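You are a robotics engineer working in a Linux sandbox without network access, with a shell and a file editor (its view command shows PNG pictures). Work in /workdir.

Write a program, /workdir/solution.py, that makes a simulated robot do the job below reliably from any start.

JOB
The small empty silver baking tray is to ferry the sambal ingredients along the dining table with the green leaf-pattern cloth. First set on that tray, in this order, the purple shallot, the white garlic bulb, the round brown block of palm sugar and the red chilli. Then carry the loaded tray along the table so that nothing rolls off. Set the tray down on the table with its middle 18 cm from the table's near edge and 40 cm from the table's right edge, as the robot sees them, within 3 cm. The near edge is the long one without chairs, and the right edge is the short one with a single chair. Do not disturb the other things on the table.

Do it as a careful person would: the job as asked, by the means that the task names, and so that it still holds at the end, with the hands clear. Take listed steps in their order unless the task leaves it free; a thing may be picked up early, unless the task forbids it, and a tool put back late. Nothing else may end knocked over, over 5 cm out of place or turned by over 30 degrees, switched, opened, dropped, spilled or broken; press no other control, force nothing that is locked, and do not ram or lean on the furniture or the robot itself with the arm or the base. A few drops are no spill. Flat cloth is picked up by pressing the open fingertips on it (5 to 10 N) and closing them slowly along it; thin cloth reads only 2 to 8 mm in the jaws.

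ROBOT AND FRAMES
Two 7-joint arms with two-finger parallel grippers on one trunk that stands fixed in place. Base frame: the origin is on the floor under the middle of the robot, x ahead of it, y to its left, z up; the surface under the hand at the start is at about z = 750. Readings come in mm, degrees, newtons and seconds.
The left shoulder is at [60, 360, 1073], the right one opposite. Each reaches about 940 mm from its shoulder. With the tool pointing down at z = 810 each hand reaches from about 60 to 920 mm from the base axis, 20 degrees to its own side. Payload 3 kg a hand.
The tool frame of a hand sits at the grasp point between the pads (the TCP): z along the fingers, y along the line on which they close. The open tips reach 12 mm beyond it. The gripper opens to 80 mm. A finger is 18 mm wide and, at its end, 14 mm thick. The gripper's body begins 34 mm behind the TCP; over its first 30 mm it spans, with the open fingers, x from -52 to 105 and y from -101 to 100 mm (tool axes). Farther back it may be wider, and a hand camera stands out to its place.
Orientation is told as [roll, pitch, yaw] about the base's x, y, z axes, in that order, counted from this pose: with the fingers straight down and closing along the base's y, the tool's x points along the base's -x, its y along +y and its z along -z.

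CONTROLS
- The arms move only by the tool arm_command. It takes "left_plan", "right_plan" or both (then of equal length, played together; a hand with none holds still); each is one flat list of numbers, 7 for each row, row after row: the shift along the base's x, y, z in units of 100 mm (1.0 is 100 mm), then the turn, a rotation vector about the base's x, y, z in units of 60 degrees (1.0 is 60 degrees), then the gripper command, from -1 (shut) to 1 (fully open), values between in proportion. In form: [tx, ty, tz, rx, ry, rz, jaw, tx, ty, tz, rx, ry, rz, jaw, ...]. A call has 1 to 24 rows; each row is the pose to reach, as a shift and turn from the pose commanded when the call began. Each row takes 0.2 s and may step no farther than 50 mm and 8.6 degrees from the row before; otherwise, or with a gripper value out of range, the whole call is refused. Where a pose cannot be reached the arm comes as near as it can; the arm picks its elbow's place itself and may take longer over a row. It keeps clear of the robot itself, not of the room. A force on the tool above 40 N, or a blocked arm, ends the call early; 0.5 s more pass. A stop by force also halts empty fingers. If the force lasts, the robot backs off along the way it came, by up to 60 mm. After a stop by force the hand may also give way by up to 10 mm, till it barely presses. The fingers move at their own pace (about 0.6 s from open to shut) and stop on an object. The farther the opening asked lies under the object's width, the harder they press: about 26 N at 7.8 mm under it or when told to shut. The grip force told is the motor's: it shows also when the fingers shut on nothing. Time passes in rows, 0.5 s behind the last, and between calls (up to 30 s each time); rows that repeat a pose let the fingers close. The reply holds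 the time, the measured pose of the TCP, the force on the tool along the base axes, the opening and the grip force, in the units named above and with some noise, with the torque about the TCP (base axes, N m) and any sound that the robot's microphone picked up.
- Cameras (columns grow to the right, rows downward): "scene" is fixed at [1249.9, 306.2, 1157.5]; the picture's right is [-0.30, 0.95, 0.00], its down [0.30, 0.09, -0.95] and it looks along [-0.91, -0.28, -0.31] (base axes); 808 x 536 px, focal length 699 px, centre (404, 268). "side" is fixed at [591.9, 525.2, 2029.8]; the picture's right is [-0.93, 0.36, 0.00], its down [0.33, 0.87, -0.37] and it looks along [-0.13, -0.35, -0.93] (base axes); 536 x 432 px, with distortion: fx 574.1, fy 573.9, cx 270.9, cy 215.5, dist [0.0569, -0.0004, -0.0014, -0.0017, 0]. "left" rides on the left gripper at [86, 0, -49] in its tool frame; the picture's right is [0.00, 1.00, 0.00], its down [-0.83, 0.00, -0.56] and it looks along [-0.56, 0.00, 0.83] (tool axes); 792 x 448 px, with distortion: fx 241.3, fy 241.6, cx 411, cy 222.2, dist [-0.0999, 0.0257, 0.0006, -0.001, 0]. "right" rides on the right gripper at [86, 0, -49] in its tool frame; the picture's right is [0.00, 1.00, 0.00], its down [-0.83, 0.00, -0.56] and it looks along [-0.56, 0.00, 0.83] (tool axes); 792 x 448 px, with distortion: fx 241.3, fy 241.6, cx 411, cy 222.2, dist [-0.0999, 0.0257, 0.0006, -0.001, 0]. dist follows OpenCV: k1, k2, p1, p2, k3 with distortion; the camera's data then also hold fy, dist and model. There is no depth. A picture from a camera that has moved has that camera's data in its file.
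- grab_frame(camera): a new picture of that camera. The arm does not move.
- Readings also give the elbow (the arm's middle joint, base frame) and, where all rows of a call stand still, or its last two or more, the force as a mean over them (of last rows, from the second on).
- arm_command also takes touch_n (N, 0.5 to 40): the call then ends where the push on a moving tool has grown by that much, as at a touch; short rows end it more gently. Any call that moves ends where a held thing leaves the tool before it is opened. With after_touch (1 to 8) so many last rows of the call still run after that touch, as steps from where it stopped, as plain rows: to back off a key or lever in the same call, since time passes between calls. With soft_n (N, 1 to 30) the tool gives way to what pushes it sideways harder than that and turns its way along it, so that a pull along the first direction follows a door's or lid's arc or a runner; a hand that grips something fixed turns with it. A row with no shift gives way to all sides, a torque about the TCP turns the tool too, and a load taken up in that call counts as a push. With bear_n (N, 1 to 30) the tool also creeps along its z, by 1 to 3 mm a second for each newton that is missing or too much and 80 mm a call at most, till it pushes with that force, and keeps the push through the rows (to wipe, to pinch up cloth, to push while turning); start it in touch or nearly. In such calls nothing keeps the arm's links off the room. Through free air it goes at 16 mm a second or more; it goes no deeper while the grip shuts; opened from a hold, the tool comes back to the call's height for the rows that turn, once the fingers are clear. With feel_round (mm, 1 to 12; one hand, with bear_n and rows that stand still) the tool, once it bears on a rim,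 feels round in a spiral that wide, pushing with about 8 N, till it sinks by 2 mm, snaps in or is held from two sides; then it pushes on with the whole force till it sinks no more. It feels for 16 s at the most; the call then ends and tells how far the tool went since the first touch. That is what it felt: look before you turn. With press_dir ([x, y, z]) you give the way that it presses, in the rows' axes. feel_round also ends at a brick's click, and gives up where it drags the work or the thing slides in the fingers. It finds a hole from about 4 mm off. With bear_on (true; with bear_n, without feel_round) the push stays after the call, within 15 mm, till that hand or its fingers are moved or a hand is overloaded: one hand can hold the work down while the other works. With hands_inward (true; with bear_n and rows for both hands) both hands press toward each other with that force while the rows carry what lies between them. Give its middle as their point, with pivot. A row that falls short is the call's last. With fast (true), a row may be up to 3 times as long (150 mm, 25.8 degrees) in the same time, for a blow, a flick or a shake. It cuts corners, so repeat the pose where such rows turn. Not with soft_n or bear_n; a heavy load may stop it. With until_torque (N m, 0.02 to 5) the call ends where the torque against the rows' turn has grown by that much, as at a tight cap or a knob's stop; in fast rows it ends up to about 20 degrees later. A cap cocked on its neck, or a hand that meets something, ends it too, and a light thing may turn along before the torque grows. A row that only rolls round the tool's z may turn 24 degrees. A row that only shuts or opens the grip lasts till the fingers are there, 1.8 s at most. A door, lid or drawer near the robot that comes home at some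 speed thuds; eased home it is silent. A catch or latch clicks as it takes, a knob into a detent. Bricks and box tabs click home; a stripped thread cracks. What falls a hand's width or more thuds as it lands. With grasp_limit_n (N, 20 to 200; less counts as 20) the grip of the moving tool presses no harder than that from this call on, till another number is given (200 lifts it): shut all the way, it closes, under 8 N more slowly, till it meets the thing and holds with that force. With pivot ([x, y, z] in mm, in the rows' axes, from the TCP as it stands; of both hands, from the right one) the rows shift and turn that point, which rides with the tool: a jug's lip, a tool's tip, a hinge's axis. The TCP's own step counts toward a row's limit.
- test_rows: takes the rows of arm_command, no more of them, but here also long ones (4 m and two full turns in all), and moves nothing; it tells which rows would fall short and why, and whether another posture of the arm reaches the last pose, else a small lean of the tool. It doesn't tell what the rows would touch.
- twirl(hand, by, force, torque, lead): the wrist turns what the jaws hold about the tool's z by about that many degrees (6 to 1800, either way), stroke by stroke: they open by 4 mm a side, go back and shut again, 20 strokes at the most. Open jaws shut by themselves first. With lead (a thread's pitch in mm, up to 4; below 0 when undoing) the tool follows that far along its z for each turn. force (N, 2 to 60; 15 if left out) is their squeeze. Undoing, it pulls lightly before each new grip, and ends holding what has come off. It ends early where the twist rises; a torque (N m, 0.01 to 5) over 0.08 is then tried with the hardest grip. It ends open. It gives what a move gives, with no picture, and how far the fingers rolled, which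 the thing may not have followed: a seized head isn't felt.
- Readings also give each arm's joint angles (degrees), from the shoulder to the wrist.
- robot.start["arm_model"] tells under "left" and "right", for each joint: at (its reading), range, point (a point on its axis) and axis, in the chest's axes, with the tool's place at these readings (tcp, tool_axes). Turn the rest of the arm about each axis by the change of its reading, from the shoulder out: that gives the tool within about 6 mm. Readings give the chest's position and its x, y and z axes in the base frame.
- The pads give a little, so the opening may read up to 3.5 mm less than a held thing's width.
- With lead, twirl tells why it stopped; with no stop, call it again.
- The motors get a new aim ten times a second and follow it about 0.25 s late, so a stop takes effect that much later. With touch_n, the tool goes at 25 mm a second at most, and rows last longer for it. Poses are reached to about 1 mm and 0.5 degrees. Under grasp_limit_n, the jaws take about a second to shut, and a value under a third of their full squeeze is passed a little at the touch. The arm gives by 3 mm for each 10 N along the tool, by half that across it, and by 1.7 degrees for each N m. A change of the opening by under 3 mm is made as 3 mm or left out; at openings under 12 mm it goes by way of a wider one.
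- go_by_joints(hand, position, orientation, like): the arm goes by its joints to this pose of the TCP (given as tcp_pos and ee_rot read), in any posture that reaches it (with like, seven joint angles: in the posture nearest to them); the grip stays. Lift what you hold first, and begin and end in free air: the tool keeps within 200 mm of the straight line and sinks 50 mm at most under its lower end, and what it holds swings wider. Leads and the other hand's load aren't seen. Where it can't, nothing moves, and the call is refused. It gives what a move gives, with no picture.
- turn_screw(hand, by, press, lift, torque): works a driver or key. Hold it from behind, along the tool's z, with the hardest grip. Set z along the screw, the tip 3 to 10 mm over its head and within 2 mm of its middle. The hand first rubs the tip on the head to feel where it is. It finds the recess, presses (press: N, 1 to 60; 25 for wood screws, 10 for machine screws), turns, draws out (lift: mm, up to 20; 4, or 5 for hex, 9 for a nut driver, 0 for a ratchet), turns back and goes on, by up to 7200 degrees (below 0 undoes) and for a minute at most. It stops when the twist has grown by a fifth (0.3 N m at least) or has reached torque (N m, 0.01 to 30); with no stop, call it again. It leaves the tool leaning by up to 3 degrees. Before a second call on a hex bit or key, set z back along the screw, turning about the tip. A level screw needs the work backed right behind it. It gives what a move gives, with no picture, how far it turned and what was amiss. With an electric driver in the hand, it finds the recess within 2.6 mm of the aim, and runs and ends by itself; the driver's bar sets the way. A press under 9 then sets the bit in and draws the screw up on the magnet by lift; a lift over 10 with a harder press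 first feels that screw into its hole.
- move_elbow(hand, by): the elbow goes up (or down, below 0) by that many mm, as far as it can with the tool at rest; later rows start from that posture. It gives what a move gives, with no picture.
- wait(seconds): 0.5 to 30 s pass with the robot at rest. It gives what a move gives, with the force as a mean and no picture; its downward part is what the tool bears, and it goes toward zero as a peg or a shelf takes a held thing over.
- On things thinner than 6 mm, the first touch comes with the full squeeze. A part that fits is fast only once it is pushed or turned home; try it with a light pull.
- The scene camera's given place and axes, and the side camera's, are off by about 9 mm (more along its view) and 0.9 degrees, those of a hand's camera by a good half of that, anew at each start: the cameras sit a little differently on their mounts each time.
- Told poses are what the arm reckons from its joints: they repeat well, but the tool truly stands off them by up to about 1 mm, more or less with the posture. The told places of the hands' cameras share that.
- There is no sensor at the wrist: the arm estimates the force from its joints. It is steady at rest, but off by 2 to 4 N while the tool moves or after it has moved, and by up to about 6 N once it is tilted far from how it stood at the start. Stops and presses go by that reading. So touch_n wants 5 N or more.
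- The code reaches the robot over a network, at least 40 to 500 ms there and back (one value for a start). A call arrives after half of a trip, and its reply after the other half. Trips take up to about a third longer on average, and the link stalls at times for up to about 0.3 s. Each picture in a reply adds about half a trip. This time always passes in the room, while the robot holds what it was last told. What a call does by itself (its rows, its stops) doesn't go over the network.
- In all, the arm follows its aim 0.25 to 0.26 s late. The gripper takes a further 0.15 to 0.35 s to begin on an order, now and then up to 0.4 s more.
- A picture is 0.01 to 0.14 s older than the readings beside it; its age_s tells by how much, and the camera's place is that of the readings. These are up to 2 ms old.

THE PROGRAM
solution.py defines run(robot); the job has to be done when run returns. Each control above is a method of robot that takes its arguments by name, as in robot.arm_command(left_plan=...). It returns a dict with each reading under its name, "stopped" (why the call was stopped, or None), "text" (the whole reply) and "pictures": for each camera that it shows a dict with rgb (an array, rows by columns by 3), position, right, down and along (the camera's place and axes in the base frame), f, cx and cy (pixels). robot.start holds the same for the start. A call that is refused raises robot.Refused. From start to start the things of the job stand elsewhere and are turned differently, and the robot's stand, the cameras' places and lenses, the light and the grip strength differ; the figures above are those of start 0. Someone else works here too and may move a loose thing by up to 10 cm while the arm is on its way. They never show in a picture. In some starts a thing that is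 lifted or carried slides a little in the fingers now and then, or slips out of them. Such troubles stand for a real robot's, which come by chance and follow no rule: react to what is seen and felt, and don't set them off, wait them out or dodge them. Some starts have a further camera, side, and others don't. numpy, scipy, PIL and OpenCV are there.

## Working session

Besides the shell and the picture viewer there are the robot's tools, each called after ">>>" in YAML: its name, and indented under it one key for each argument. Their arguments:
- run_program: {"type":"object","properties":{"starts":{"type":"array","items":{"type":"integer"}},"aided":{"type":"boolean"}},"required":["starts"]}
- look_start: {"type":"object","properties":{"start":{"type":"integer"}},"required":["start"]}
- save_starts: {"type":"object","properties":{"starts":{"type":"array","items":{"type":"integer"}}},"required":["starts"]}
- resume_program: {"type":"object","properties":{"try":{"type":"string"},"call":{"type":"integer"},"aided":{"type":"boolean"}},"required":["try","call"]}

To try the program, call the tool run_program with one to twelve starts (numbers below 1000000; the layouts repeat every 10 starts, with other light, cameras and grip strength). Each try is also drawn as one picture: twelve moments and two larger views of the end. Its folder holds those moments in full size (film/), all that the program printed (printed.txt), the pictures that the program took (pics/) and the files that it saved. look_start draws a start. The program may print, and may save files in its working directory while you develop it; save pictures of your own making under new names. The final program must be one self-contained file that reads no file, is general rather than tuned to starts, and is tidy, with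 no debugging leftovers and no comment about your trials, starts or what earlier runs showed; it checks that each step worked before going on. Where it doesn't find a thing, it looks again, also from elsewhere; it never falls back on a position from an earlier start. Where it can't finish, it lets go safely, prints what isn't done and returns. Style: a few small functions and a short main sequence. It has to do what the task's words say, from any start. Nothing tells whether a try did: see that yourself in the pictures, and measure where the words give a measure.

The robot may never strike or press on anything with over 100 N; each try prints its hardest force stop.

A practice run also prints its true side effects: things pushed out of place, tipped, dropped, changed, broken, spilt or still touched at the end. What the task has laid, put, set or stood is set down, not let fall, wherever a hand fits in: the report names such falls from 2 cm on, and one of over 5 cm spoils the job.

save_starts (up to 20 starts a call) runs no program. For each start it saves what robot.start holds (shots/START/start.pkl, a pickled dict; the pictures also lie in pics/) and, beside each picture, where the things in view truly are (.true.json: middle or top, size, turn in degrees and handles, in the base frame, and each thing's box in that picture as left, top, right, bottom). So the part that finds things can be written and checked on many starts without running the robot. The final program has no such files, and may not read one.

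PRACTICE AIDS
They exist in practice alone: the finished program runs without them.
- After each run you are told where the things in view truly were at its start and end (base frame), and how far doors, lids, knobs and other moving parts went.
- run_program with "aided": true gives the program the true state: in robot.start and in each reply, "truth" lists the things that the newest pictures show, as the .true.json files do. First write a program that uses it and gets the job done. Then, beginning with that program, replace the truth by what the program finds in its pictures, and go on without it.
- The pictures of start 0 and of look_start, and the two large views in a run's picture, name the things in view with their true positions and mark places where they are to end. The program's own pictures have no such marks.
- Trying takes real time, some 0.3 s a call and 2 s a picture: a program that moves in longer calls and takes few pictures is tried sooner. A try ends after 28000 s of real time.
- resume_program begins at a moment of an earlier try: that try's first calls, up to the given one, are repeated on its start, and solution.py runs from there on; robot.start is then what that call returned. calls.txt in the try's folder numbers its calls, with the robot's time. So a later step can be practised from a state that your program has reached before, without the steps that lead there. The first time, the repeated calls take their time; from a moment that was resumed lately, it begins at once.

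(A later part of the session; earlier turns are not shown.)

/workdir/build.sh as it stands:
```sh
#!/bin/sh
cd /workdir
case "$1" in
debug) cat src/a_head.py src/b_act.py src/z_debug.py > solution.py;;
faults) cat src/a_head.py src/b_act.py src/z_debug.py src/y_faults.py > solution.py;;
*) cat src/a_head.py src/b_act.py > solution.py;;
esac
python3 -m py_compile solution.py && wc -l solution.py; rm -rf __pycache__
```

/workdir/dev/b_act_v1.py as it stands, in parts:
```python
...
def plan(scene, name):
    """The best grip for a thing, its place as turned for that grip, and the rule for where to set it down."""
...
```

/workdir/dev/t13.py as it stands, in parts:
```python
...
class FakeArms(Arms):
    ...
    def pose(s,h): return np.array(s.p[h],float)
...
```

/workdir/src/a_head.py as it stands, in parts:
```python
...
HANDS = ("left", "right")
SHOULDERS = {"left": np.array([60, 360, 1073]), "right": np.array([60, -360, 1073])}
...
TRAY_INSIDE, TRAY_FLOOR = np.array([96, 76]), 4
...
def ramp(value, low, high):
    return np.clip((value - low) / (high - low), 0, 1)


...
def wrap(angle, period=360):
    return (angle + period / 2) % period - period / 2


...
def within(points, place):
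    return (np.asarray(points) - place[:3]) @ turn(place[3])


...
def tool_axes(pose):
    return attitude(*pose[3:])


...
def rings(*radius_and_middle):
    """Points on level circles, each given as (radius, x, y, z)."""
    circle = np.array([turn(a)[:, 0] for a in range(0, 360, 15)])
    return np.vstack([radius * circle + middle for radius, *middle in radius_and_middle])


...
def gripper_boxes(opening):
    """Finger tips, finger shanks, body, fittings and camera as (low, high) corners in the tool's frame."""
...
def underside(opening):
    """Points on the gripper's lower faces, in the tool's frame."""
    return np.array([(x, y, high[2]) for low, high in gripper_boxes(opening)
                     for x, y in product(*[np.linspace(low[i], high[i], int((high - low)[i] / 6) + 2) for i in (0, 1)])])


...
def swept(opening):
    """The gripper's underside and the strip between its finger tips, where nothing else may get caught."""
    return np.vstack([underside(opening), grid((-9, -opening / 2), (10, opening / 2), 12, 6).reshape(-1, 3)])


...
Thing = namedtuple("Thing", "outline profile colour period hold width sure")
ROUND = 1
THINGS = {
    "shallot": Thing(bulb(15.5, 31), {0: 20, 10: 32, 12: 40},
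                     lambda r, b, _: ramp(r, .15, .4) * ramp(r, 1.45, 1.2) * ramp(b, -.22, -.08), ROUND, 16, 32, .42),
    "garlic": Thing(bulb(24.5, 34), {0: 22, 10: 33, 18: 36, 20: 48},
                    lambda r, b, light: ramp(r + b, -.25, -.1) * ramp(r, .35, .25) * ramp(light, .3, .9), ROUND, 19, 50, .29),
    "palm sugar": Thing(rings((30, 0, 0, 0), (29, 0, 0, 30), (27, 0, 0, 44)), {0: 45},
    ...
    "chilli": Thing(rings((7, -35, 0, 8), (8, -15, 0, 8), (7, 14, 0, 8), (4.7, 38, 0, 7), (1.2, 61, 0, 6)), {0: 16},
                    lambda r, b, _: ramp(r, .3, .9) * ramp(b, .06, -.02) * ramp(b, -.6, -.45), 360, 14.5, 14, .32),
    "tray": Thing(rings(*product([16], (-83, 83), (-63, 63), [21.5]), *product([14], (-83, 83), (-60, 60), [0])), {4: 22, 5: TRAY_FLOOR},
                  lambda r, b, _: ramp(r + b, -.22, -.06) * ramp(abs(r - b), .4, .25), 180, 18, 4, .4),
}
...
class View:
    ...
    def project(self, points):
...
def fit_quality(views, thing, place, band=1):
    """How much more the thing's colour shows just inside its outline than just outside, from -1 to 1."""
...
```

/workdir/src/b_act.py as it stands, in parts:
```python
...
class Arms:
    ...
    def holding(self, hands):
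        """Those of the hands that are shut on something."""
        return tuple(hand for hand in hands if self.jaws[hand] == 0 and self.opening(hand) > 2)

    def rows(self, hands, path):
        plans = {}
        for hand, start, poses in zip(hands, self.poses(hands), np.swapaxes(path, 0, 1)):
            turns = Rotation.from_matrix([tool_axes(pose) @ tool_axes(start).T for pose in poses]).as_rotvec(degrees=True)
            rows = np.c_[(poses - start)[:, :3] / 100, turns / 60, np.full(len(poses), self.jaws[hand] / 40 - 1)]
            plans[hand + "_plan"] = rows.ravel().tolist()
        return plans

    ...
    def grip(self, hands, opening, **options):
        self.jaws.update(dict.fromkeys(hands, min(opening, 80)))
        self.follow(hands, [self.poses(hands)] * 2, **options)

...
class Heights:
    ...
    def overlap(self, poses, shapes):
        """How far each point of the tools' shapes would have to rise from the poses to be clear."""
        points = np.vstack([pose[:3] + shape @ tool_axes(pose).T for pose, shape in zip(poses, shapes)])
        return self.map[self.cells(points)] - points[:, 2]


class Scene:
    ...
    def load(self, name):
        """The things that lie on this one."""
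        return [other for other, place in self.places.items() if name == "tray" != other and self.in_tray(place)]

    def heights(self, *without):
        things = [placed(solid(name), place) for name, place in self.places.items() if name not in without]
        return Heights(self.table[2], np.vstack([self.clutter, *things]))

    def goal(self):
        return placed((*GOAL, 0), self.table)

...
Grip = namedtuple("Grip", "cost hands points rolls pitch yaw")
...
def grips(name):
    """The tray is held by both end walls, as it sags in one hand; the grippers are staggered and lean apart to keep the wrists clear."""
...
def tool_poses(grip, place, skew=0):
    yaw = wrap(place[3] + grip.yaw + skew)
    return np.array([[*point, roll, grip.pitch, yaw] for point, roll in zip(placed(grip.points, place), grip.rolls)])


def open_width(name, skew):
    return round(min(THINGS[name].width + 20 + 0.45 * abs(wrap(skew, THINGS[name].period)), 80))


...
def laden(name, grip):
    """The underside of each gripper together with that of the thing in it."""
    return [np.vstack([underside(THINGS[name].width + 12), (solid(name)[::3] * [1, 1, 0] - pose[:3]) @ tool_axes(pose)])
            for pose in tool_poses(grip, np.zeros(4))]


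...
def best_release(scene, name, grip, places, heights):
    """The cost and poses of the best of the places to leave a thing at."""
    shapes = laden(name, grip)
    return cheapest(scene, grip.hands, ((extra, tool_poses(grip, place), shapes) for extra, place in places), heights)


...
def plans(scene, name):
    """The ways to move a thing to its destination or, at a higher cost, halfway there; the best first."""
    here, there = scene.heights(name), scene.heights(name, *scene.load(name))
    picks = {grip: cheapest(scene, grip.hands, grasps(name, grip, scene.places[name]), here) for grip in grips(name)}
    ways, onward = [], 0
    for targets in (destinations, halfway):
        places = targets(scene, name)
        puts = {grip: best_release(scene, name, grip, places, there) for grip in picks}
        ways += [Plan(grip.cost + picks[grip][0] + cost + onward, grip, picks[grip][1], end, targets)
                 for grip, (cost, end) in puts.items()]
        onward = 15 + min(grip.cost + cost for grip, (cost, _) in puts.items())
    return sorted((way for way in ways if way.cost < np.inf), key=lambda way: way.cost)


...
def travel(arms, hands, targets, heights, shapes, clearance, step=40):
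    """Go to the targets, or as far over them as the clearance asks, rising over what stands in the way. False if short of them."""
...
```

```bash
cd /workdir && for s in 52 57; do echo "=== $s"; tail -n +91 runs/022_start$s/log.txt | grep -v gap | cut -c1-260 | head -60; done
```

```text
=== 52
[261]      . right [663.2, -224.8, 765.0] [-0.3, -0.1, 61.2] open 12.1 F [0.5, 0.1, -0.4] grip 18.1 
[263] TAKE chilli True
[263]    TRUTH chilli [664.0, -219.0, 758.0] -> [613.0, 65.0, 829.0] tilt 0
[263]      . right [607.7, 62.1, 836.5] [-0.2, 0.1, 20.6] open 12.1 F [0.3, -1.5, -0.9] grip 17.3 
[266] FAULT False slip chilli ('right',) [[607.7  62.1 836.5  -0.2   0.1  20.6]]
[266]    TRUTH chilli [613.0, 65.0, 829.0] -> [607.0, 80.0, 767.0] tilt 172
[269]      . right [607.4, 61.9, 862.0] [-0.1, 0.1, 20.5] open 0.0 F [-1.2, -2.4, -1.8] grip 6.8 
[271] BRING chilli False
[297]   locate tray #55+12 True [580.2 143.4 750.3  90. ] q [0.6] err [2.2 1.4] 
[297]   locate shallot #55+12 True [628.1 148.3 754.3  14.8] q [0.78] err [2.1 0.3] 
[297]   locate garlic #55+12 True [536.  162.5 754.3 -15.3] q [0.57] err [-0.   1.5] 
[297]   locate palm sugar #55+12 True [581.5 113.  754.3   0. ] q [0.49, 0.1, 0.09, 0.49] err [0.5 2. ] 
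[297]   locate chilli #55+12 True [596.9  79.8 754.3  17.3] q [0.0, 0.34] err [-10.1  -0.2] MOVED
[297] FAULT False belief tray 81
[312] PLAN chilli 96.9 (('left',), ((18, 0, 15.3),), (0,), -8, 0) [695.2 129.8 769.6   0.   -8.  -20.8] [660.7 230.9 769.6   0.   -8.   -5.1] destinations 4.4s
[316]   locate chilli #67+1 True [603.1  74.4 750.3  16.5] q [0.0, 0.68] err [-3.9 -5.6] MOVED
[316] TAKE chilli False
[317] PLAN chilli 41.0 (('left',), ((-20, 0, 14.5),), (0,), 0, 180) [ 583.9   68.7  764.8    0.     0.  -127.5] [662.7 230.8 768.8   0.    0.   -5.1] destinations 4.4s
[326]   locate chilli #68+1 True [603.4  75.8 750.3  16.7] q [0.7] err [-3.6 -4.2] 
[326] STOP stopped in row 4 (left hand): the force on the tool passed its limit at 48 N (the readings are from after the stop); the commanded pose is now the measured one ['left_ft_force: [0.5, 0.2, 1.4]', 'left_finger_force: 0.0', 'right_ft_force: [1.1, 0.1, 
[329]   locate chilli #69+1 True [620.1  79.8 754.3  18.1] q [0.53] err [13.1 -0.2] MOVED
[331]   locate chilli #70+1 True [600.5  76.2 754.3  16.9] q [0.67] err [-6.5 -3.8] 
[336]    lower left 42.4 touch [[-0.6, 0.8, -0.2]]
[336] TAKE chilli False
[363]   locate tray #71+12 True [580.1 143.8 750.3  90.1] q [0.06, 0.13, 0.17, 0.6] err [2.1 1.8] MOVED
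[363]   locate shallot #71+12 True [628.1 148.2 754.3  14.9] q [0.79] err [2.1 0.2] 
[363]   locate garlic #71+12 True [536.2 162.7 754.3 -15.1] q [0.57] err [0.2 1.7] 
[363]   locate palm sugar #71+12 True [581.5 112.8 754.3   0. ] q [0.49, 0.07, 0.09, 0.49] err [0.5 1.8] 
[363]   locate chilli #71+12 True [597.2  79.6 754.3  17.3] q [0.34, 0.34] err [-9.8 -0.4] MOVED
[363] PLAN tray 5.6 (('left', 'right'), ((98, -48, 20.0), (-98, 48, 20.0)), (-15, 15), 0, -90) [627.9 241.9 770.3 -15.    0.    0.1 532.3  45.7 770.3  15.    0.    0.1] [ 705.  -131.2  770.3  -15.     0.     0.1  609.5 -327.3  770.3   15.     0.     0.1] desti
[377]   locate tray #83+2 True [580.8 143.6 750.3  89.7] q [0.72] err [2.8 1.6] 
[384]    lower left -0.3 touch [[-1.5, 0.8, -1.4], [-0.1, 0.1, 2.4]]
[385]      . left [629.4, 242.4, 771.1] [-14.4, 0.0, -0.2] open 6.5 F [-0.8, 3.7, -1.7] grip 25.0 
[385]      . right [532.0, 44.9, 771.1] [14.7, 0.1, -0.3] open 6.8 F [-0.1, -3.1, -1.1] grip 24.9 
[387] TAKE tray True
[387]    TRUTH shallot [627.0, 148.0, 774.0] -> [643.0, 71.0, 804.0] tilt 0
[387]    TRUTH garlic bulb [536.0, 162.0, 778.0] -> [552.0, 85.0, 809.0] tilt 0
[387]    TRUTH palm sugar block [581.0, 112.0, 776.0] -> [597.0, 34.0, 807.0] tilt 0
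[387]    TRUTH chilli [607.0, 81.0, 767.0] -> [623.0, 3.0, 797.0] tilt 172
[387]    TRUTH cake tin [579.0, 143.0, 761.0] -> [594.0, 66.0, 791.0] tilt 0
[387]      . left [645.4, 164.9, 801.5] [-14.6, 0.2, -0.2] open 6.5 F [-0.5, 5.5, -2.5] grip 25.1 
[387]      . right [548.1, -32.6, 801.3] [14.6, 0.0, -0.4] open 6.8 F [-3.2, -4.0, -2.7] grip 24.6 
[389] FAULT False slip tray ('right',) [[548.1 -32.6 801.3  14.6   0.   -0.4]]
[389]    TRUTH shallot [643.0, 71.0, 804.0] -> [642.0, 68.0, 797.0] tilt 11
[389]    TRUTH garlic bulb [552.0, 85.0, 809.0] -> [552.0, 80.0, 785.0] tilt 11
[389]    TRUTH palm sugar block [597.0, 34.0, 807.0] -> [594.0, 31.0, 791.0] tilt 11
[389]    TRUTH chilli [623.0, 3.0, 797.0] -> [623.0, -1.0, 781.0] tilt 169
[389]    TRUTH cake tin [594.0, 66.0, 791.0] -> [598.0, 63.0, 776.0] tilt 11
[391]      . right [548.1, -32.1, 802.4] [15.1, -0.1, -0.3] open 0.0 F [-1.0, -2.0, -0.7] grip 19.7 
[393]    TRUTH shallot [642.0, 68.0, 797.0] -> [643.0, 68.0, 774.0] tilt 0
[393]    TRUTH garlic bulb [552.0, 80.0, 785.0] -> [552.0, 81.0, 778.0] tilt 0
[393]    TRUTH palm sugar block [594.0, 31.0, 791.0] -> [594.0, 31.0, 776.0] tilt 0
[393]    TRUTH chilli [623.0, -1.0, 781.0] -> [621.0, -1.0, 762.0] tilt 180
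[393]    TRUTH cake tin [598.0, 63.0, 776.0] -> [596.0, 63.0, 761.0] tilt 0
[393]      . left [645.4, 163.1, 779.0] [-15.3, -0.1, -0.4] open 4.7 F [-1.1, 0.1, -1.8] grip 25.3 touch
[397]      . left [645.3, 163.2, 779.0] [-15.3, -0.1, -0.4] open 4.7 F [-0.8, 0.1, -1.5] grip 24.6 touch
[398]    lower left 8.7 touch [[-0.8, 0.1, -1.5]]
[398] BRING tray False
[425]   locate tray #85+12 True [598.   64.1 750.3  90. ] q [0.59] err [2.  1.1] 
[425]   locate shallot #85+12 True [644.2  69.2 754.3  14.8] q [0.78] err [1.2 1.2] 
=== 57
[221]   locate palm sugar #53+1 True [508.  313.2 753.4  -0.4] q [0.65] err [4.  0.2] 
[230] PLAN chilli 20.7 (('right',), ((0, 0, 14.5),), (0,), 0, 180) [ 739.2 -101.6  763.9    0.     0.    36. ] [ 489.8 -150.   763.9    0.     0.     6. ] halfway 5.6s
[235]   locate chilli #54+1 True [743.  -99.5 749.4 215.7] q [0.63] err [13.   9.5] 
[237]   locate chilli #55+1 True [744.5 -96.3 749.4 217.4] q [0.62] err [14.5 12.7] 
[242]    lower right -1.3 touch [[0.0, 1.1, 0.4]]
[243]      . right [744.8, -97.1, 764.2] [-0.1, 0.0, 37.3] open 13.1 F [0.2, 1.0, 0.0] grip 20.0 
[246] TAKE chilli True
[246]    TRUTH chilli [730.0, -109.0, 758.0] -> [514.0, -111.0, 784.0] tilt 0
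[246]      . right [529.3, -99.4, 789.8] [-0.1, 0.0, 37.3] open 13.1 F [1.4, 1.1, -0.2] grip 19.3 
[248]    TRUTH chilli [514.0, -111.0, 784.0] -> [515.0, -112.0, 758.0] tilt 0
[248]      . right [530.1, -99.5, 763.8] [-0.1, 0.0, 37.3] open 13.1 F [1.1, 0.6, 1.9] grip 19.5 touch
[252]    lower right -0.1 touch [[1.1, 0.6, 1.9]]
[252] BRING chilli True
[255]   locate chilli #56+1 True [ 527.3 -103.2  749.4 -143.7] q [0.7] err [12.3  8.8] 
[266] PLAN chilli 4.8 (('left',), ((0, 0, 14.5),), (0,), 0, 180) [ 527.3 -103.2  763.9    0.     0.    36.3] [514.9 395.5 767.9   0.    0.   -0.1] destinations 5.7s
[272]   locate chilli #57+1 True [ 526.1 -103.2  749.4 -144.4] q [0.71] err [11.1  8.8] 
[273]   locate chilli #58+1 True [ 528.7  -99.9  749.4 -142.8] q [0.63] err [13.7 12.1] 
[279]    lower left -1.1 touch [[1.5, 1.0, -1.7]]
[280]      . left [529.3, -99.7, 763.8] [0.0, 0.3, 37.1] open 13.0 F [0.0, 0.2, -0.3] grip 18.1 
[282] TAKE chilli True
[282]    TRUTH chilli [515.0, -112.0, 758.0] -> [495.0, 394.0, 816.0] tilt 0
[282]      . left [513.9, 395.8, 821.4] [0.0, 0.0, 0.0] open 13.0 F [0.9, 1.3, -1.4] grip 18.6 
[287] FAULT False slip chilli ('left',) [[513.9 395.8 821.4   0.    0.    0. ]]
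[287]    TRUTH chilli [495.0, 394.0, 816.0] -> [496.0, 394.0, 762.0] tilt 0
[289]      . left [514.4, 395.1, 846.4] [0.0, 0.0, 0.0] open 0.1 F [0.3, 0.7, -1.6] grip 0.1 
[292] BRING chilli False
[313]   locate tray #59+12 True [514.8 343.5 749.4  90.5] q [0.53, 0.22, 0.19, 0.53] err [2.8 0.5] 
[313]   locate shallot #59+12 True [562.9 348.1 753.4  15.7] q [0.75] err [1.9 0.1] 
[313]   locate garlic #59+12 True [469.7 354.9 753.4   0.7] q [0.56] err [0.7 0.9] 
[313]   locate palm sugar #59+12 True [505.3 315.1 753.4   0.2] q [0.55] err [1.3 2.1] 
[313]   locate chilli #59+12 True [ 508.6  394.9  753.4 -181.3] q [0.61] err [12.6  0.9] 
[313] FAULT False belief tray 42
[326] PLAN chilli 8.7 (('left',), ((0, 0, 14.5),), (0,), 0, 180) [462.3 401.8 767.9   0.    0.    4.2] [468.  402.9 767.9   0.    0.    6. ] destinations 6.0s
[330]   locate chilli #71+1 True [ 513.7  395.7  753.4 -180.8] q [0.74] err [17.7  1.7] MOVED
[330] TAKE chilli False
[350]   locate tray #72+12 True [514.  343.4 749.4  90.6] q [0.23, 0.26, 0.18, 0.57] err [2.  0.4] MOVED
[350]   locate shallot #72+12 True [562.6 347.6 753.4  15.7] q [0.74] err [ 1.6 -0.4] 
[350]   locate garlic #72+12 True [469.7 354.9 753.4   0.7] q [0.56] err [0.7 0.9] 
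[350]   locate palm sugar #72+12 True [505.2 314.4 753.4   0.3] q [0.55] err [1.2 1.4] 
[350]   locate chilli #72+12 True [ 508.9  395.   753.4 -181.2] q [0.62] err [12.9  1. ] MOVED
[350] PLAN tray 6.3 (('left', 'right'), ((98, -48, 20.0), (-98, 48, 20.0)), (-15, 15), 0, -90) [561.  441.9 769.4 -15.    0.    0.6 467.  244.9 769.4  15.    0.    0.6] [ 606.7 -129.3  769.4  -15.     0.     0.6  512.8 -326.2  769.4   15.     0.     0.6] desti
[361]   locate tray #84+2 True [515.1 343.4 749.4  90. ] q [0.58] err [3.1 0.4] 
[367]    lower left -0.9 touch [[-0.3, 1.3, -0.1], [-0.4, 0.4, 0.1]]
[368]      . left [563.6, 442.6, 769.9] [-14.1, 0.3, -0.1] open 6.6 F [1.7, 3.3, -2.4] grip 34.4 
[368]      . right [467.9, 244.0, 768.9] [14.1, 0.2, -0.1] open 6.7 F [-0.7, -1.5, -0.4] grip 33.9 
[370] TAKE tray True
[370]    TRUTH shallot [561.0, 346.0, 774.0] -> [588.0, -3.0, 805.0] tilt 0
[370]    TRUTH garlic bulb [469.0, 355.0, 778.0] -> [496.0, 6.0, 809.0] tilt 0
[370]    TRUTH palm sugar block [504.0, 313.0, 777.0] -> [531.0, -36.0, 807.0] tilt 0
[370]    TRUTH chilli [496.0, 394.0, 762.0] -> [523.0, 45.0, 792.0] tilt 0
[370]    TRUTH cake tin [512.0, 344.0, 761.0] -> [539.0, -6.0, 792.0] tilt 0
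[370]      . left [590.8, 93.6, 800.5] [-14.4, 0.4, -0.1] open 6.6 F [0.4, 6.6, -2.5] grip 33.6 
[370]      . right [494.8, -105.1, 800.5] [14.5, -0.3, 0.0] open 6.8 F [-0.7, -3.3, -1.1] grip 34.2 
[375]    TRUTH shallot [588.0, -3.0, 805.0] -> [604.0, -208.0, 804.0] tilt 1
[375]    TRUTH garlic bulb [496.0, 6.0, 809.0] -> [511.0, -199.0, 807.0] tilt 1
[375]    TRUTH palm sugar block [531.0, -36.0, 807.0] -> [547.0, -241.0, 807.0] tilt 1
[375]    TRUTH chilli [523.0, 45.0, 792.0] -> [539.0, -160.0, 791.0] tilt 1
[375]    TRUTH cake tin [539.0, -6.0, 792.0] -> [555.0, -211.0, 791.0] tilt 1
[375]      . left [606.8, -111.7, 799.5] [-14.9, 0.0, -0.2] open 6.6 F [3.4, 8.6, -3.1] grip 34.2 
[375]      . right [510.2, -309.9, 800.2] [14.8, -0.2, -0.2] open 7.0 F [-0.7, -5.1, -2.3] grip 34.3 
```

```bash
cd /workdir && ./build.sh && awk 'length>120 {print FILENAME": "FNR": "length": "$0}' src/a_head.py src/b_act.py; python3 -m pyflakes solution.py 2>&1 | head; grep -n -i -E "debug|trial|start [0-9]|earlier|open\(|pickle|truth" solution.py
```

```text
797 solution.py
src/a_head.py: 111: 121:                      for x, y in product(*[np.linspace(low[i], high[i], int((high - low)[i] / 6) + 2) for i in (0, 1)])])
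src/a_head.py: 124: 126: # period: the turn after which it looks the same.  hold, width: the height at which the pads take it, and its thickness there.
src/a_head.py: 132: 126:                     lambda r, b, light: ramp(r + b, -.25, -.1) * ramp(r, .35, .25) * ramp(light, .3, .9), ROUND, 19, 50, .29),
src/a_head.py: 134: 121:                         lambda r, b, _: ramp(r, .12, .35) * ramp(r, 1.15, .95) * ramp(b, -.15, -.3), ROUND, 28, 60, .35),
src/a_head.py: 137: 137:     "tray": Thing(rings(*product([16], (-83, 83), (-63, 63), [21.5]), *product([14], (-83, 83), (-60, 60), [0])), {4: 22, 5: TRAY_FLOOR},
src/a_head.py: 162: 126:     """A picture of a hand's camera and the geometry to read it. Blinds are boxes in the tool's frame that block the sight."""
src/a_head.py: 183: 124:             box = np.array(list(product(*np.linspace(np.maximum(low - 4, [-99, -80, -48]), np.minimum(high + 4, 80), 4).T)))
src/a_head.py: 197: 124:         """The image's values at a 2-D array of points, and their weight: steep, unhidden sight of the table counts most."""
src/a_head.py: 289: 139:         costs.append(cv2.GaussianBlur((spread + 0.03 * (height > 0)) / (count + 0.1), (0, 0), 1.8) + 0.02 * (height > 0) + 0.0002 * height)
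src/a_head.py: 323: 129:     match = np.max(matches, 0) * np.any([np.linalg.norm(ground - shoulder, axis=-1) < 960 for shoulder in SHOULDERS.values()], 0)
src/a_head.py: 333: 128:         best = minimize(lambda x: -fit_quality(views, thing, place + x @ free, band), np.zeros(len(free)), method="Nelder-Mead",
src/a_head.py: 334: 126:                         options=dict(initial_simplex=3 * band * np.eye(len(free) + 1, len(free), -1), xatol=0.3, fatol=0.002))
src/b_act.py: 38: 122:             turns = Rotation.from_matrix([tool_axes(pose) @ tool_axes(start).T for pose in poses]).as_rotvec(degrees=True)
src/b_act.py: 68: 130:         """Go straight down to a touch, at most so far beyond the level; an early one has to show twice. Gives the height left."""
src/b_act.py: 90: 122:         return tuple(np.clip(np.round((points[:, :2] - (200, -1000)) / 2).astype(int), 0, np.array(self.map.shape) - 1).T)
src/b_act.py: 110: 132:         blinds = [*gripper_boxes(2 * half)[:-1]] + [np.array([(-half, -half, -25), (half, half, 25)]) for _ in arms.holding([hand])]
src/b_act.py: 115: 126:         """Look the whole table over with both cameras, from outlooks shifted by so much. Gives the things that don't show."""
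src/b_act.py: 197: 121:         return "tray" in self.places and (abs(within(points[..., :3], self.places["tray"])[..., :2]) < TRAY_INSIDE).all()
src/b_act.py: 222: 128: # A way to hold a thing: its extra cost, the hands, their grasp points in the thing's frame and their attitudes counted from it.
src/b_act.py: 224: 121: # A way to move it: the grip, the poses to take it and to leave it at, and the rule that gives the places to leave it at.
src/b_act.py: 229: 137:     """The tray is held by both end walls, as it sags in one hand; the grippers are staggered and lean apart to keep the wrists clear."""
src/b_act.py: 237: 129:         yield from (Grip(0.5 * abs(x), (hand,), ((x, 0, z),), (0,), pitch, yaw) for hand, x, yaw in product(HANDS, points, yaws))
src/b_act.py: 250: 126:     """The choices for taking a thing: a round one under any yaw, the chilli also askew, for the fingers to turn it square."""
src/b_act.py: 252: 127:     return [(0.25 * abs(wrap(skew, THINGS[name].period)), tool_poses(grip, place, skew), repeat(swept(open_width(name, skew))))
src/b_act.py: 274: 121:     """The cost and poses of the best of the choices, which come as (extra cost, poses, shapes), the cheap ones first."""
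src/b_act.py: 309: 128:     return [(0, np.array([near + x, y, top, scene.places[name][3] + yaw])) for x, y in product((110, 150), range(-150, 151, 50))
src/b_act.py: 330: 131:     """Go to the targets, or as far over them as the clearance asks, rising over what stands in the way. False if short of them."""
src/b_act.py: 333: 126:     path[..., 2] += maximum_filter1d([max(heights.overlap(poses, shapes).max() + clearance, 0) for poses in path], 3)[:, None]
src/b_act.py: 385: 127:     arrived = travel(scene.arms, grip.hands, poses, scene.heights(name, *scene.load(name)), laden(name, grip), clearance, step)
src/b_act.py: 390: 124:     """Lower the held thing onto the best of its targets, or else back where it was. False if it has slipped from a hand."""
src/b_act.py: 393: 130:     for slack in (10, 10, 15, 20, 25) if onto_tray else (20, 25):  # an early touch that keeps showing: it has slid in the fingers
python3.13: No module named pyflakes
```

```bash
cd /workdir && cp src/a_head.py dev/a_head_v4.py && cp src/b_act.py dev/b_act_v4.py && python3 - <<'EOF'
def edit(path, pairs):
    s = open(path).read()
    for a, b in pairs:
        assert s.count(a) == 1, a
        s = s.replace(a, b)
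    open(path, 'w').write(s)

edit('src/a_head.py', [
('''    return np.array([(x, y, high[2]) for low, high in gripper_boxes(opening)
                     for x, y in product(*[np.linspace(low[i], high[i], int((high - low)[i] / 6) + 2) for i in (0, 1)])])
''','''    points = []
    for low, high in gripper_boxes(opening):
        xs, ys = (np.linspace(low[i], high[i], int((high - low)[i] / 6) + 2) for i in (0, 1))
        points += product(xs, ys, [high[2]])
    return np.array(points)
'''),
('''# period: the turn after which it looks the same.  hold, width: the height at which the pads take it, and its thickness there.
# sure: the quality from which a fit is believed.
''','''# period: the turn after which it looks the same.  sure: the quality from which a fit is believed.
# hold, width: the height at which the pads take it, and its thickness there.
'''),
('''                     lambda r, b, _: ramp(r, .15, .4) * ramp(r, 1.45, 1.2) * ramp(b, -.22, -.08), ROUND, 16, 32, .42),
''','''                     lambda r, b, _: ramp(r, .15, .4) * ramp(r, 1.45, 1.2) * ramp(b, -.22, -.08),
                     period=ROUND, hold=16, width=32, sure=.42),
'''),
('''                    lambda r, b, light: ramp(r + b, -.25, -.1) * ramp(r, .35, .25) * ramp(light, .3, .9), ROUND, 19, 50, .29),
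''','''                    lambda r, b, light: ramp(r + b, -.25, -.1) * ramp(r, .35, .25) * ramp(light, .3, .9),
                    period=ROUND, hold=19, width=50, sure=.29),
'''),
('''                        lambda r, b, _: ramp(r, .12, .35) * ramp(r, 1.15, .95) * ramp(b, -.15, -.3), ROUND, 28, 60, .35),
''','''                        lambda r, b, _: ramp(r, .12, .35) * ramp(r, 1.15, .95) * ramp(b, -.15, -.3),
                        period=ROUND, hold=28, width=60, sure=.35),
'''),
('''                    lambda r, b, _: ramp(r, .3, .9) * ramp(b, .06, -.02) * ramp(b, -.6, -.45), 360, 14.5, 14, .32),
''','''                    lambda r, b, _: ramp(r, .3, .9) * ramp(b, .06, -.02) * ramp(b, -.6, -.45),
                    period=360, hold=14.5, width=14, sure=.32),
'''),
('''    "tray": Thing(rings(*product([16], (-83, 83), (-63, 63), [21.5]), *product([14], (-83, 83), (-60, 60), [0])), {4: 22, 5: TRAY_FLOOR},
                  lambda r, b, _: ramp(r + b, -.22, -.06) * ramp(abs(r - b), .4, .25), 180, 18, 4, .4),
''','''    "tray": Thing(rings(*product([16], (-83, 83), (-63, 63), [21.5]), *product([14], (-83, 83), (-60, 60), [0])),
                  {4: 22, 5: TRAY_FLOOR},
                  lambda r, b, _: ramp(r + b, -.22, -.06) * ramp(abs(r - b), .4, .25),
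                  period=180, hold=18, width=4, sure=.4),
'''),
('''    """A picture of a hand's camera and the geometry to read it. Blinds are boxes in the tool's frame that block the sight."""''',
 '''    """A hand camera's picture and its geometry. Blinds are boxes in the tool's frame that block the sight."""'''),
('''            box = np.array(list(product(*np.linspace(np.maximum(low - 4, [-99, -80, -48]), np.minimum(high + 4, 80), 4).T)))
            pixels = self.project(self.pose[:3] + box @ tool_axes(self.pose).T)
''','''            ticks = np.linspace(np.maximum(low - 4, [-99, -80, -48]), np.minimum(high + 4, 80), 4).T
            pixels = self.project(self.pose[:3] + np.array(list(product(*ticks))) @ tool_axes(self.pose).T)
'''),
('''        """The image's values at a 2-D array of points, and their weight: steep, unhidden sight of the table counts most."""''',
 '''        """The image's values at a 2-D array of points, and their weights: steep, unhidden sight counts most."""'''),
('''        costs.append(cv2.GaussianBlur((spread + 0.03 * (height > 0)) / (count + 0.1), (0, 0), 1.8) + 0.02 * (height > 0) + 0.0002 * height)
''','''        cost = cv2.GaussianBlur((spread + 0.03 * (height > 0)) / (count + 0.1), (0, 0), 1.8)
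        costs.append(cost + 0.02 * (height > 0) + 0.0002 * height)
'''),
('''    match = np.max(matches, 0) * np.any([np.linalg.norm(ground - shoulder, axis=-1) < 960 for shoulder in SHOULDERS.values()], 0)
''','''    in_range = np.any([np.linalg.norm(ground - shoulder, axis=-1) < 960 for shoulder in SHOULDERS.values()], 0)
    match = np.max(matches, 0) * in_range
'''),
('''        best = minimize(lambda x: -fit_quality(views, thing, place + x @ free, band), np.zeros(len(free)), method="Nelder-Mead",
                        options=dict(initial_simplex=3 * band * np.eye(len(free) + 1, len(free), -1), xatol=0.3, fatol=0.002))
''','''        simplex = 3 * band * np.eye(len(free) + 1, len(free), -1)
        best = minimize(lambda x: -fit_quality(views, thing, place + x @ free, band), simplex[0],
                        method="Nelder-Mead", options=dict(initial_simplex=simplex, xatol=0.3, fatol=0.002))
'''),
])

edit('src/b_act.py', [
('''            turns = Rotation.from_matrix([tool_axes(pose) @ tool_axes(start).T for pose in poses]).as_rotvec(degrees=True)
            rows = np.c_[(poses - start)[:, :3] / 100, turns / 60, np.full(len(poses), self.jaws[hand] / 40 - 1)]
            plans[hand + "_plan"] = rows.ravel().tolist()
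        return plans
''','''            turns = Rotation.from_matrix([tool_axes(pose) @ tool_axes(start).T for pose in poses])
            jaws = np.full(len(poses), self.jaws[hand] / 40 - 1)
            rows = np.c_[(poses - start)[:, :3] / 100, turns.as_rotvec(degrees=True) / 60, jaws]
            arguments[hand + "_plan"] = rows.ravel().tolist()
        return arguments
'''),
('''        plans = {}
''','''        arguments = {}
'''),
('''        """Go straight down to a touch, at most so far beyond the level; an early one has to show twice. Gives the height left."""''',
 '''        """Go down to a touch, at most so far beyond the level, and give the height left. An early touch is retried."""'''),
('''        return tuple(np.clip(np.round((points[:, :2] - (200, -1000)) / 2).astype(int), 0, np.array(self.map.shape) - 1).T)
''','''        cells = np.round((points[:, :2] - (200, -1000)) / 2).astype(int)
        return tuple(np.clip(cells, 0, np.array(self.map.shape) - 1).T)
'''),
('''        blinds = [*gripper_boxes(2 * half)[:-1]] + [np.array([(-half, -half, -25), (half, half, 25)]) for _ in arms.holding([hand])]
''','''        blinds = list(gripper_boxes(2 * half)[:-1])
        if arms.holding([hand]):
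            blinds.append(np.array([(-half, -half, -25), (half, half, 25)]))
'''),
('''        """Look the whole table over with both cameras, from outlooks shifted by so much. Gives the things that don't show."""''',
 '''        """Look the table over with both cameras, from outlooks shifted by so much. Gives the things that don't show."""'''),
('''        return "tray" in self.places and (abs(within(points[..., :3], self.places["tray"])[..., :2]) < TRAY_INSIDE).all()
''','''        tray = self.places.get("tray")
        return tray is not None and (abs(within(points[..., :3], tray)[..., :2]) < TRAY_INSIDE).all()
'''),
('''# A way to hold a thing: its extra cost, the hands, their grasp points in the thing's frame and their attitudes counted from it.''',
 '''# A way to hold a thing: its extra cost, the hands, and their grasp points and attitudes in the thing's frame.'''),
('''# A way to move it: the grip, the poses to take it and to leave it at, and the rule that gives the places to leave it at.''',
 '''# A way to move it: the grip, the poses to take it and to leave it at, and the rule that gives its target places.'''),
('''    """The tray is held by both end walls, as it sags in one hand; the grippers are staggered and lean apart to keep the wrists clear."""''',
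 '''    """The ways to hold a thing.

    The tray sags in one hand, so it is best held by both end walls. The grippers are then staggered and lean apart
    to keep the wrists clear of each other.
    """'''),
('''        yield from (Grip(0.5 * abs(x), (hand,), ((x, 0, z),), (0,), pitch, yaw) for hand, x, yaw in product(HANDS, points, yaws))
''','''        for hand, x, yaw in product(HANDS, points, yaws):
            yield Grip(0.5 * abs(x), (hand,), ((x, 0, z),), (0,), pitch, yaw)
'''),
('''    """The choices for taking a thing: a round one under any yaw, the chilli also askew, for the fingers to turn it square."""''',
 '''    """The choices for taking a thing: a round one under any yaw, the chilli also askew, as the fingers square it."""'''),
('''    return [(0.25 * abs(wrap(skew, THINGS[name].period)), tool_poses(grip, place, skew), repeat(swept(open_width(name, skew))))
            for skew in skews]
''','''    return [(0.25 * abs(wrap(skew, THINGS[name].period)), tool_poses(grip, place, skew),
             repeat(swept(open_width(name, skew)))) for skew in skews]
'''),
('''    """The cost and poses of the best of the choices, which come as (extra cost, poses, shapes), the cheap ones first."""''',
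 '''    """The cost and poses of the best choice. The choices come as (extra cost, poses, shapes), the cheap ones first."""'''),
('''    return [(0, np.array([near + x, y, top, scene.places[name][3] + yaw])) for x, y in product((110, 150), range(-150, 151, 50))
            for yaw in ([0] if name == "tray" else range(0, 360, 30))]
''','''    yaws = [0] if name == "tray" else range(0, 360, 30)
    return [(0, np.array([near + x, y, top, scene.places[name][3] + yaw]))
            for x, y, yaw in product((110, 150), range(-150, 151, 50), yaws)]
'''),
('''    """Go to the targets, or as far over them as the clearance asks, rising over what stands in the way. False if short of them."""''',
 '''    """Go to the targets, staying by the clearance over everything on the way and there. False if short of them."""'''),
('''    path[..., 2] += maximum_filter1d([max(heights.overlap(poses, shapes).max() + clearance, 0) for poses in path], 3)[:, None]
''','''    rises = [max(heights.overlap(poses, shapes).max() + clearance, 0) for poses in path]
    path[..., 2] += maximum_filter1d(rises, 3)[:, None]
'''),
('''    arrived = travel(scene.arms, grip.hands, poses, scene.heights(name, *scene.load(name)), laden(name, grip), clearance, step)
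''','''    arrived = travel(scene.arms, grip.hands, poses, scene.heights_under(name), laden(name, grip), clearance, step)
'''),
('''    """Lower the held thing onto the best of its targets, or else back where it was. False if it has slipped from a hand."""''',
 '''    """Set the held thing on the best of its targets, or else back where it was. False if it has slipped out."""'''),
('''    for slack in (10, 10, 15, 20, 25) if onto_tray else (20, 25):  # an early touch that keeps showing: it has slid in the fingers
        _, poses = best_release(scene, name, grip, plan.targets(scene, name), scene.heights(name, *scene.load(name)))
''','''    # An early touch that shows wherever the thing is lowered means that it has slid down in the fingers.
    for slack in (10, 10, 15, 20, 25) if onto_tray else (20, 25):
        _, poses = best_release(scene, name, grip, plan.targets(scene, name), scene.heights_under(name))
'''),
('''    here, there = scene.heights(name), scene.heights(name, *scene.load(name))
''','''    here, there = scene.heights(name), scene.heights_under(name)
'''),
('''    def goal(self):
''','''    def heights_under(self, name):
        """The heights of what stays on the table while a thing is carried."""
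        return self.heights(name, *self.load(name))

    def goal(self):
'''),
])
EOF
./build.sh && awk 'length>120 {print FILENAME": "FNR": "length": "$0}' src/a_head.py src/b_act.py
cat src/a_head.py src/b_act.py > dev/sol.py; cat dev/a_head_v4.py dev/b_act_v4.py > dev/sol_v4.py
cd dev && python3 -c "
import sol, sol_v4, numpy as np
for o in (20,44.0,80): print(np.array_equal(sol.underside(o), sol_v4.underside(o)))
for n in sol.THINGS:
    a,b=sol.THINGS[n],sol_v4.THINGS[n]
    print(n, a[3:]==b[3:], a.profile==b.profile, list(sol.grips(n))==list(sol_v4.grips(n)))
"
```

```text
826 solution.py
True
True
True
shallot True True True
garlic True True True
palm sugar True True True
chilli True True True
tray True True True
```

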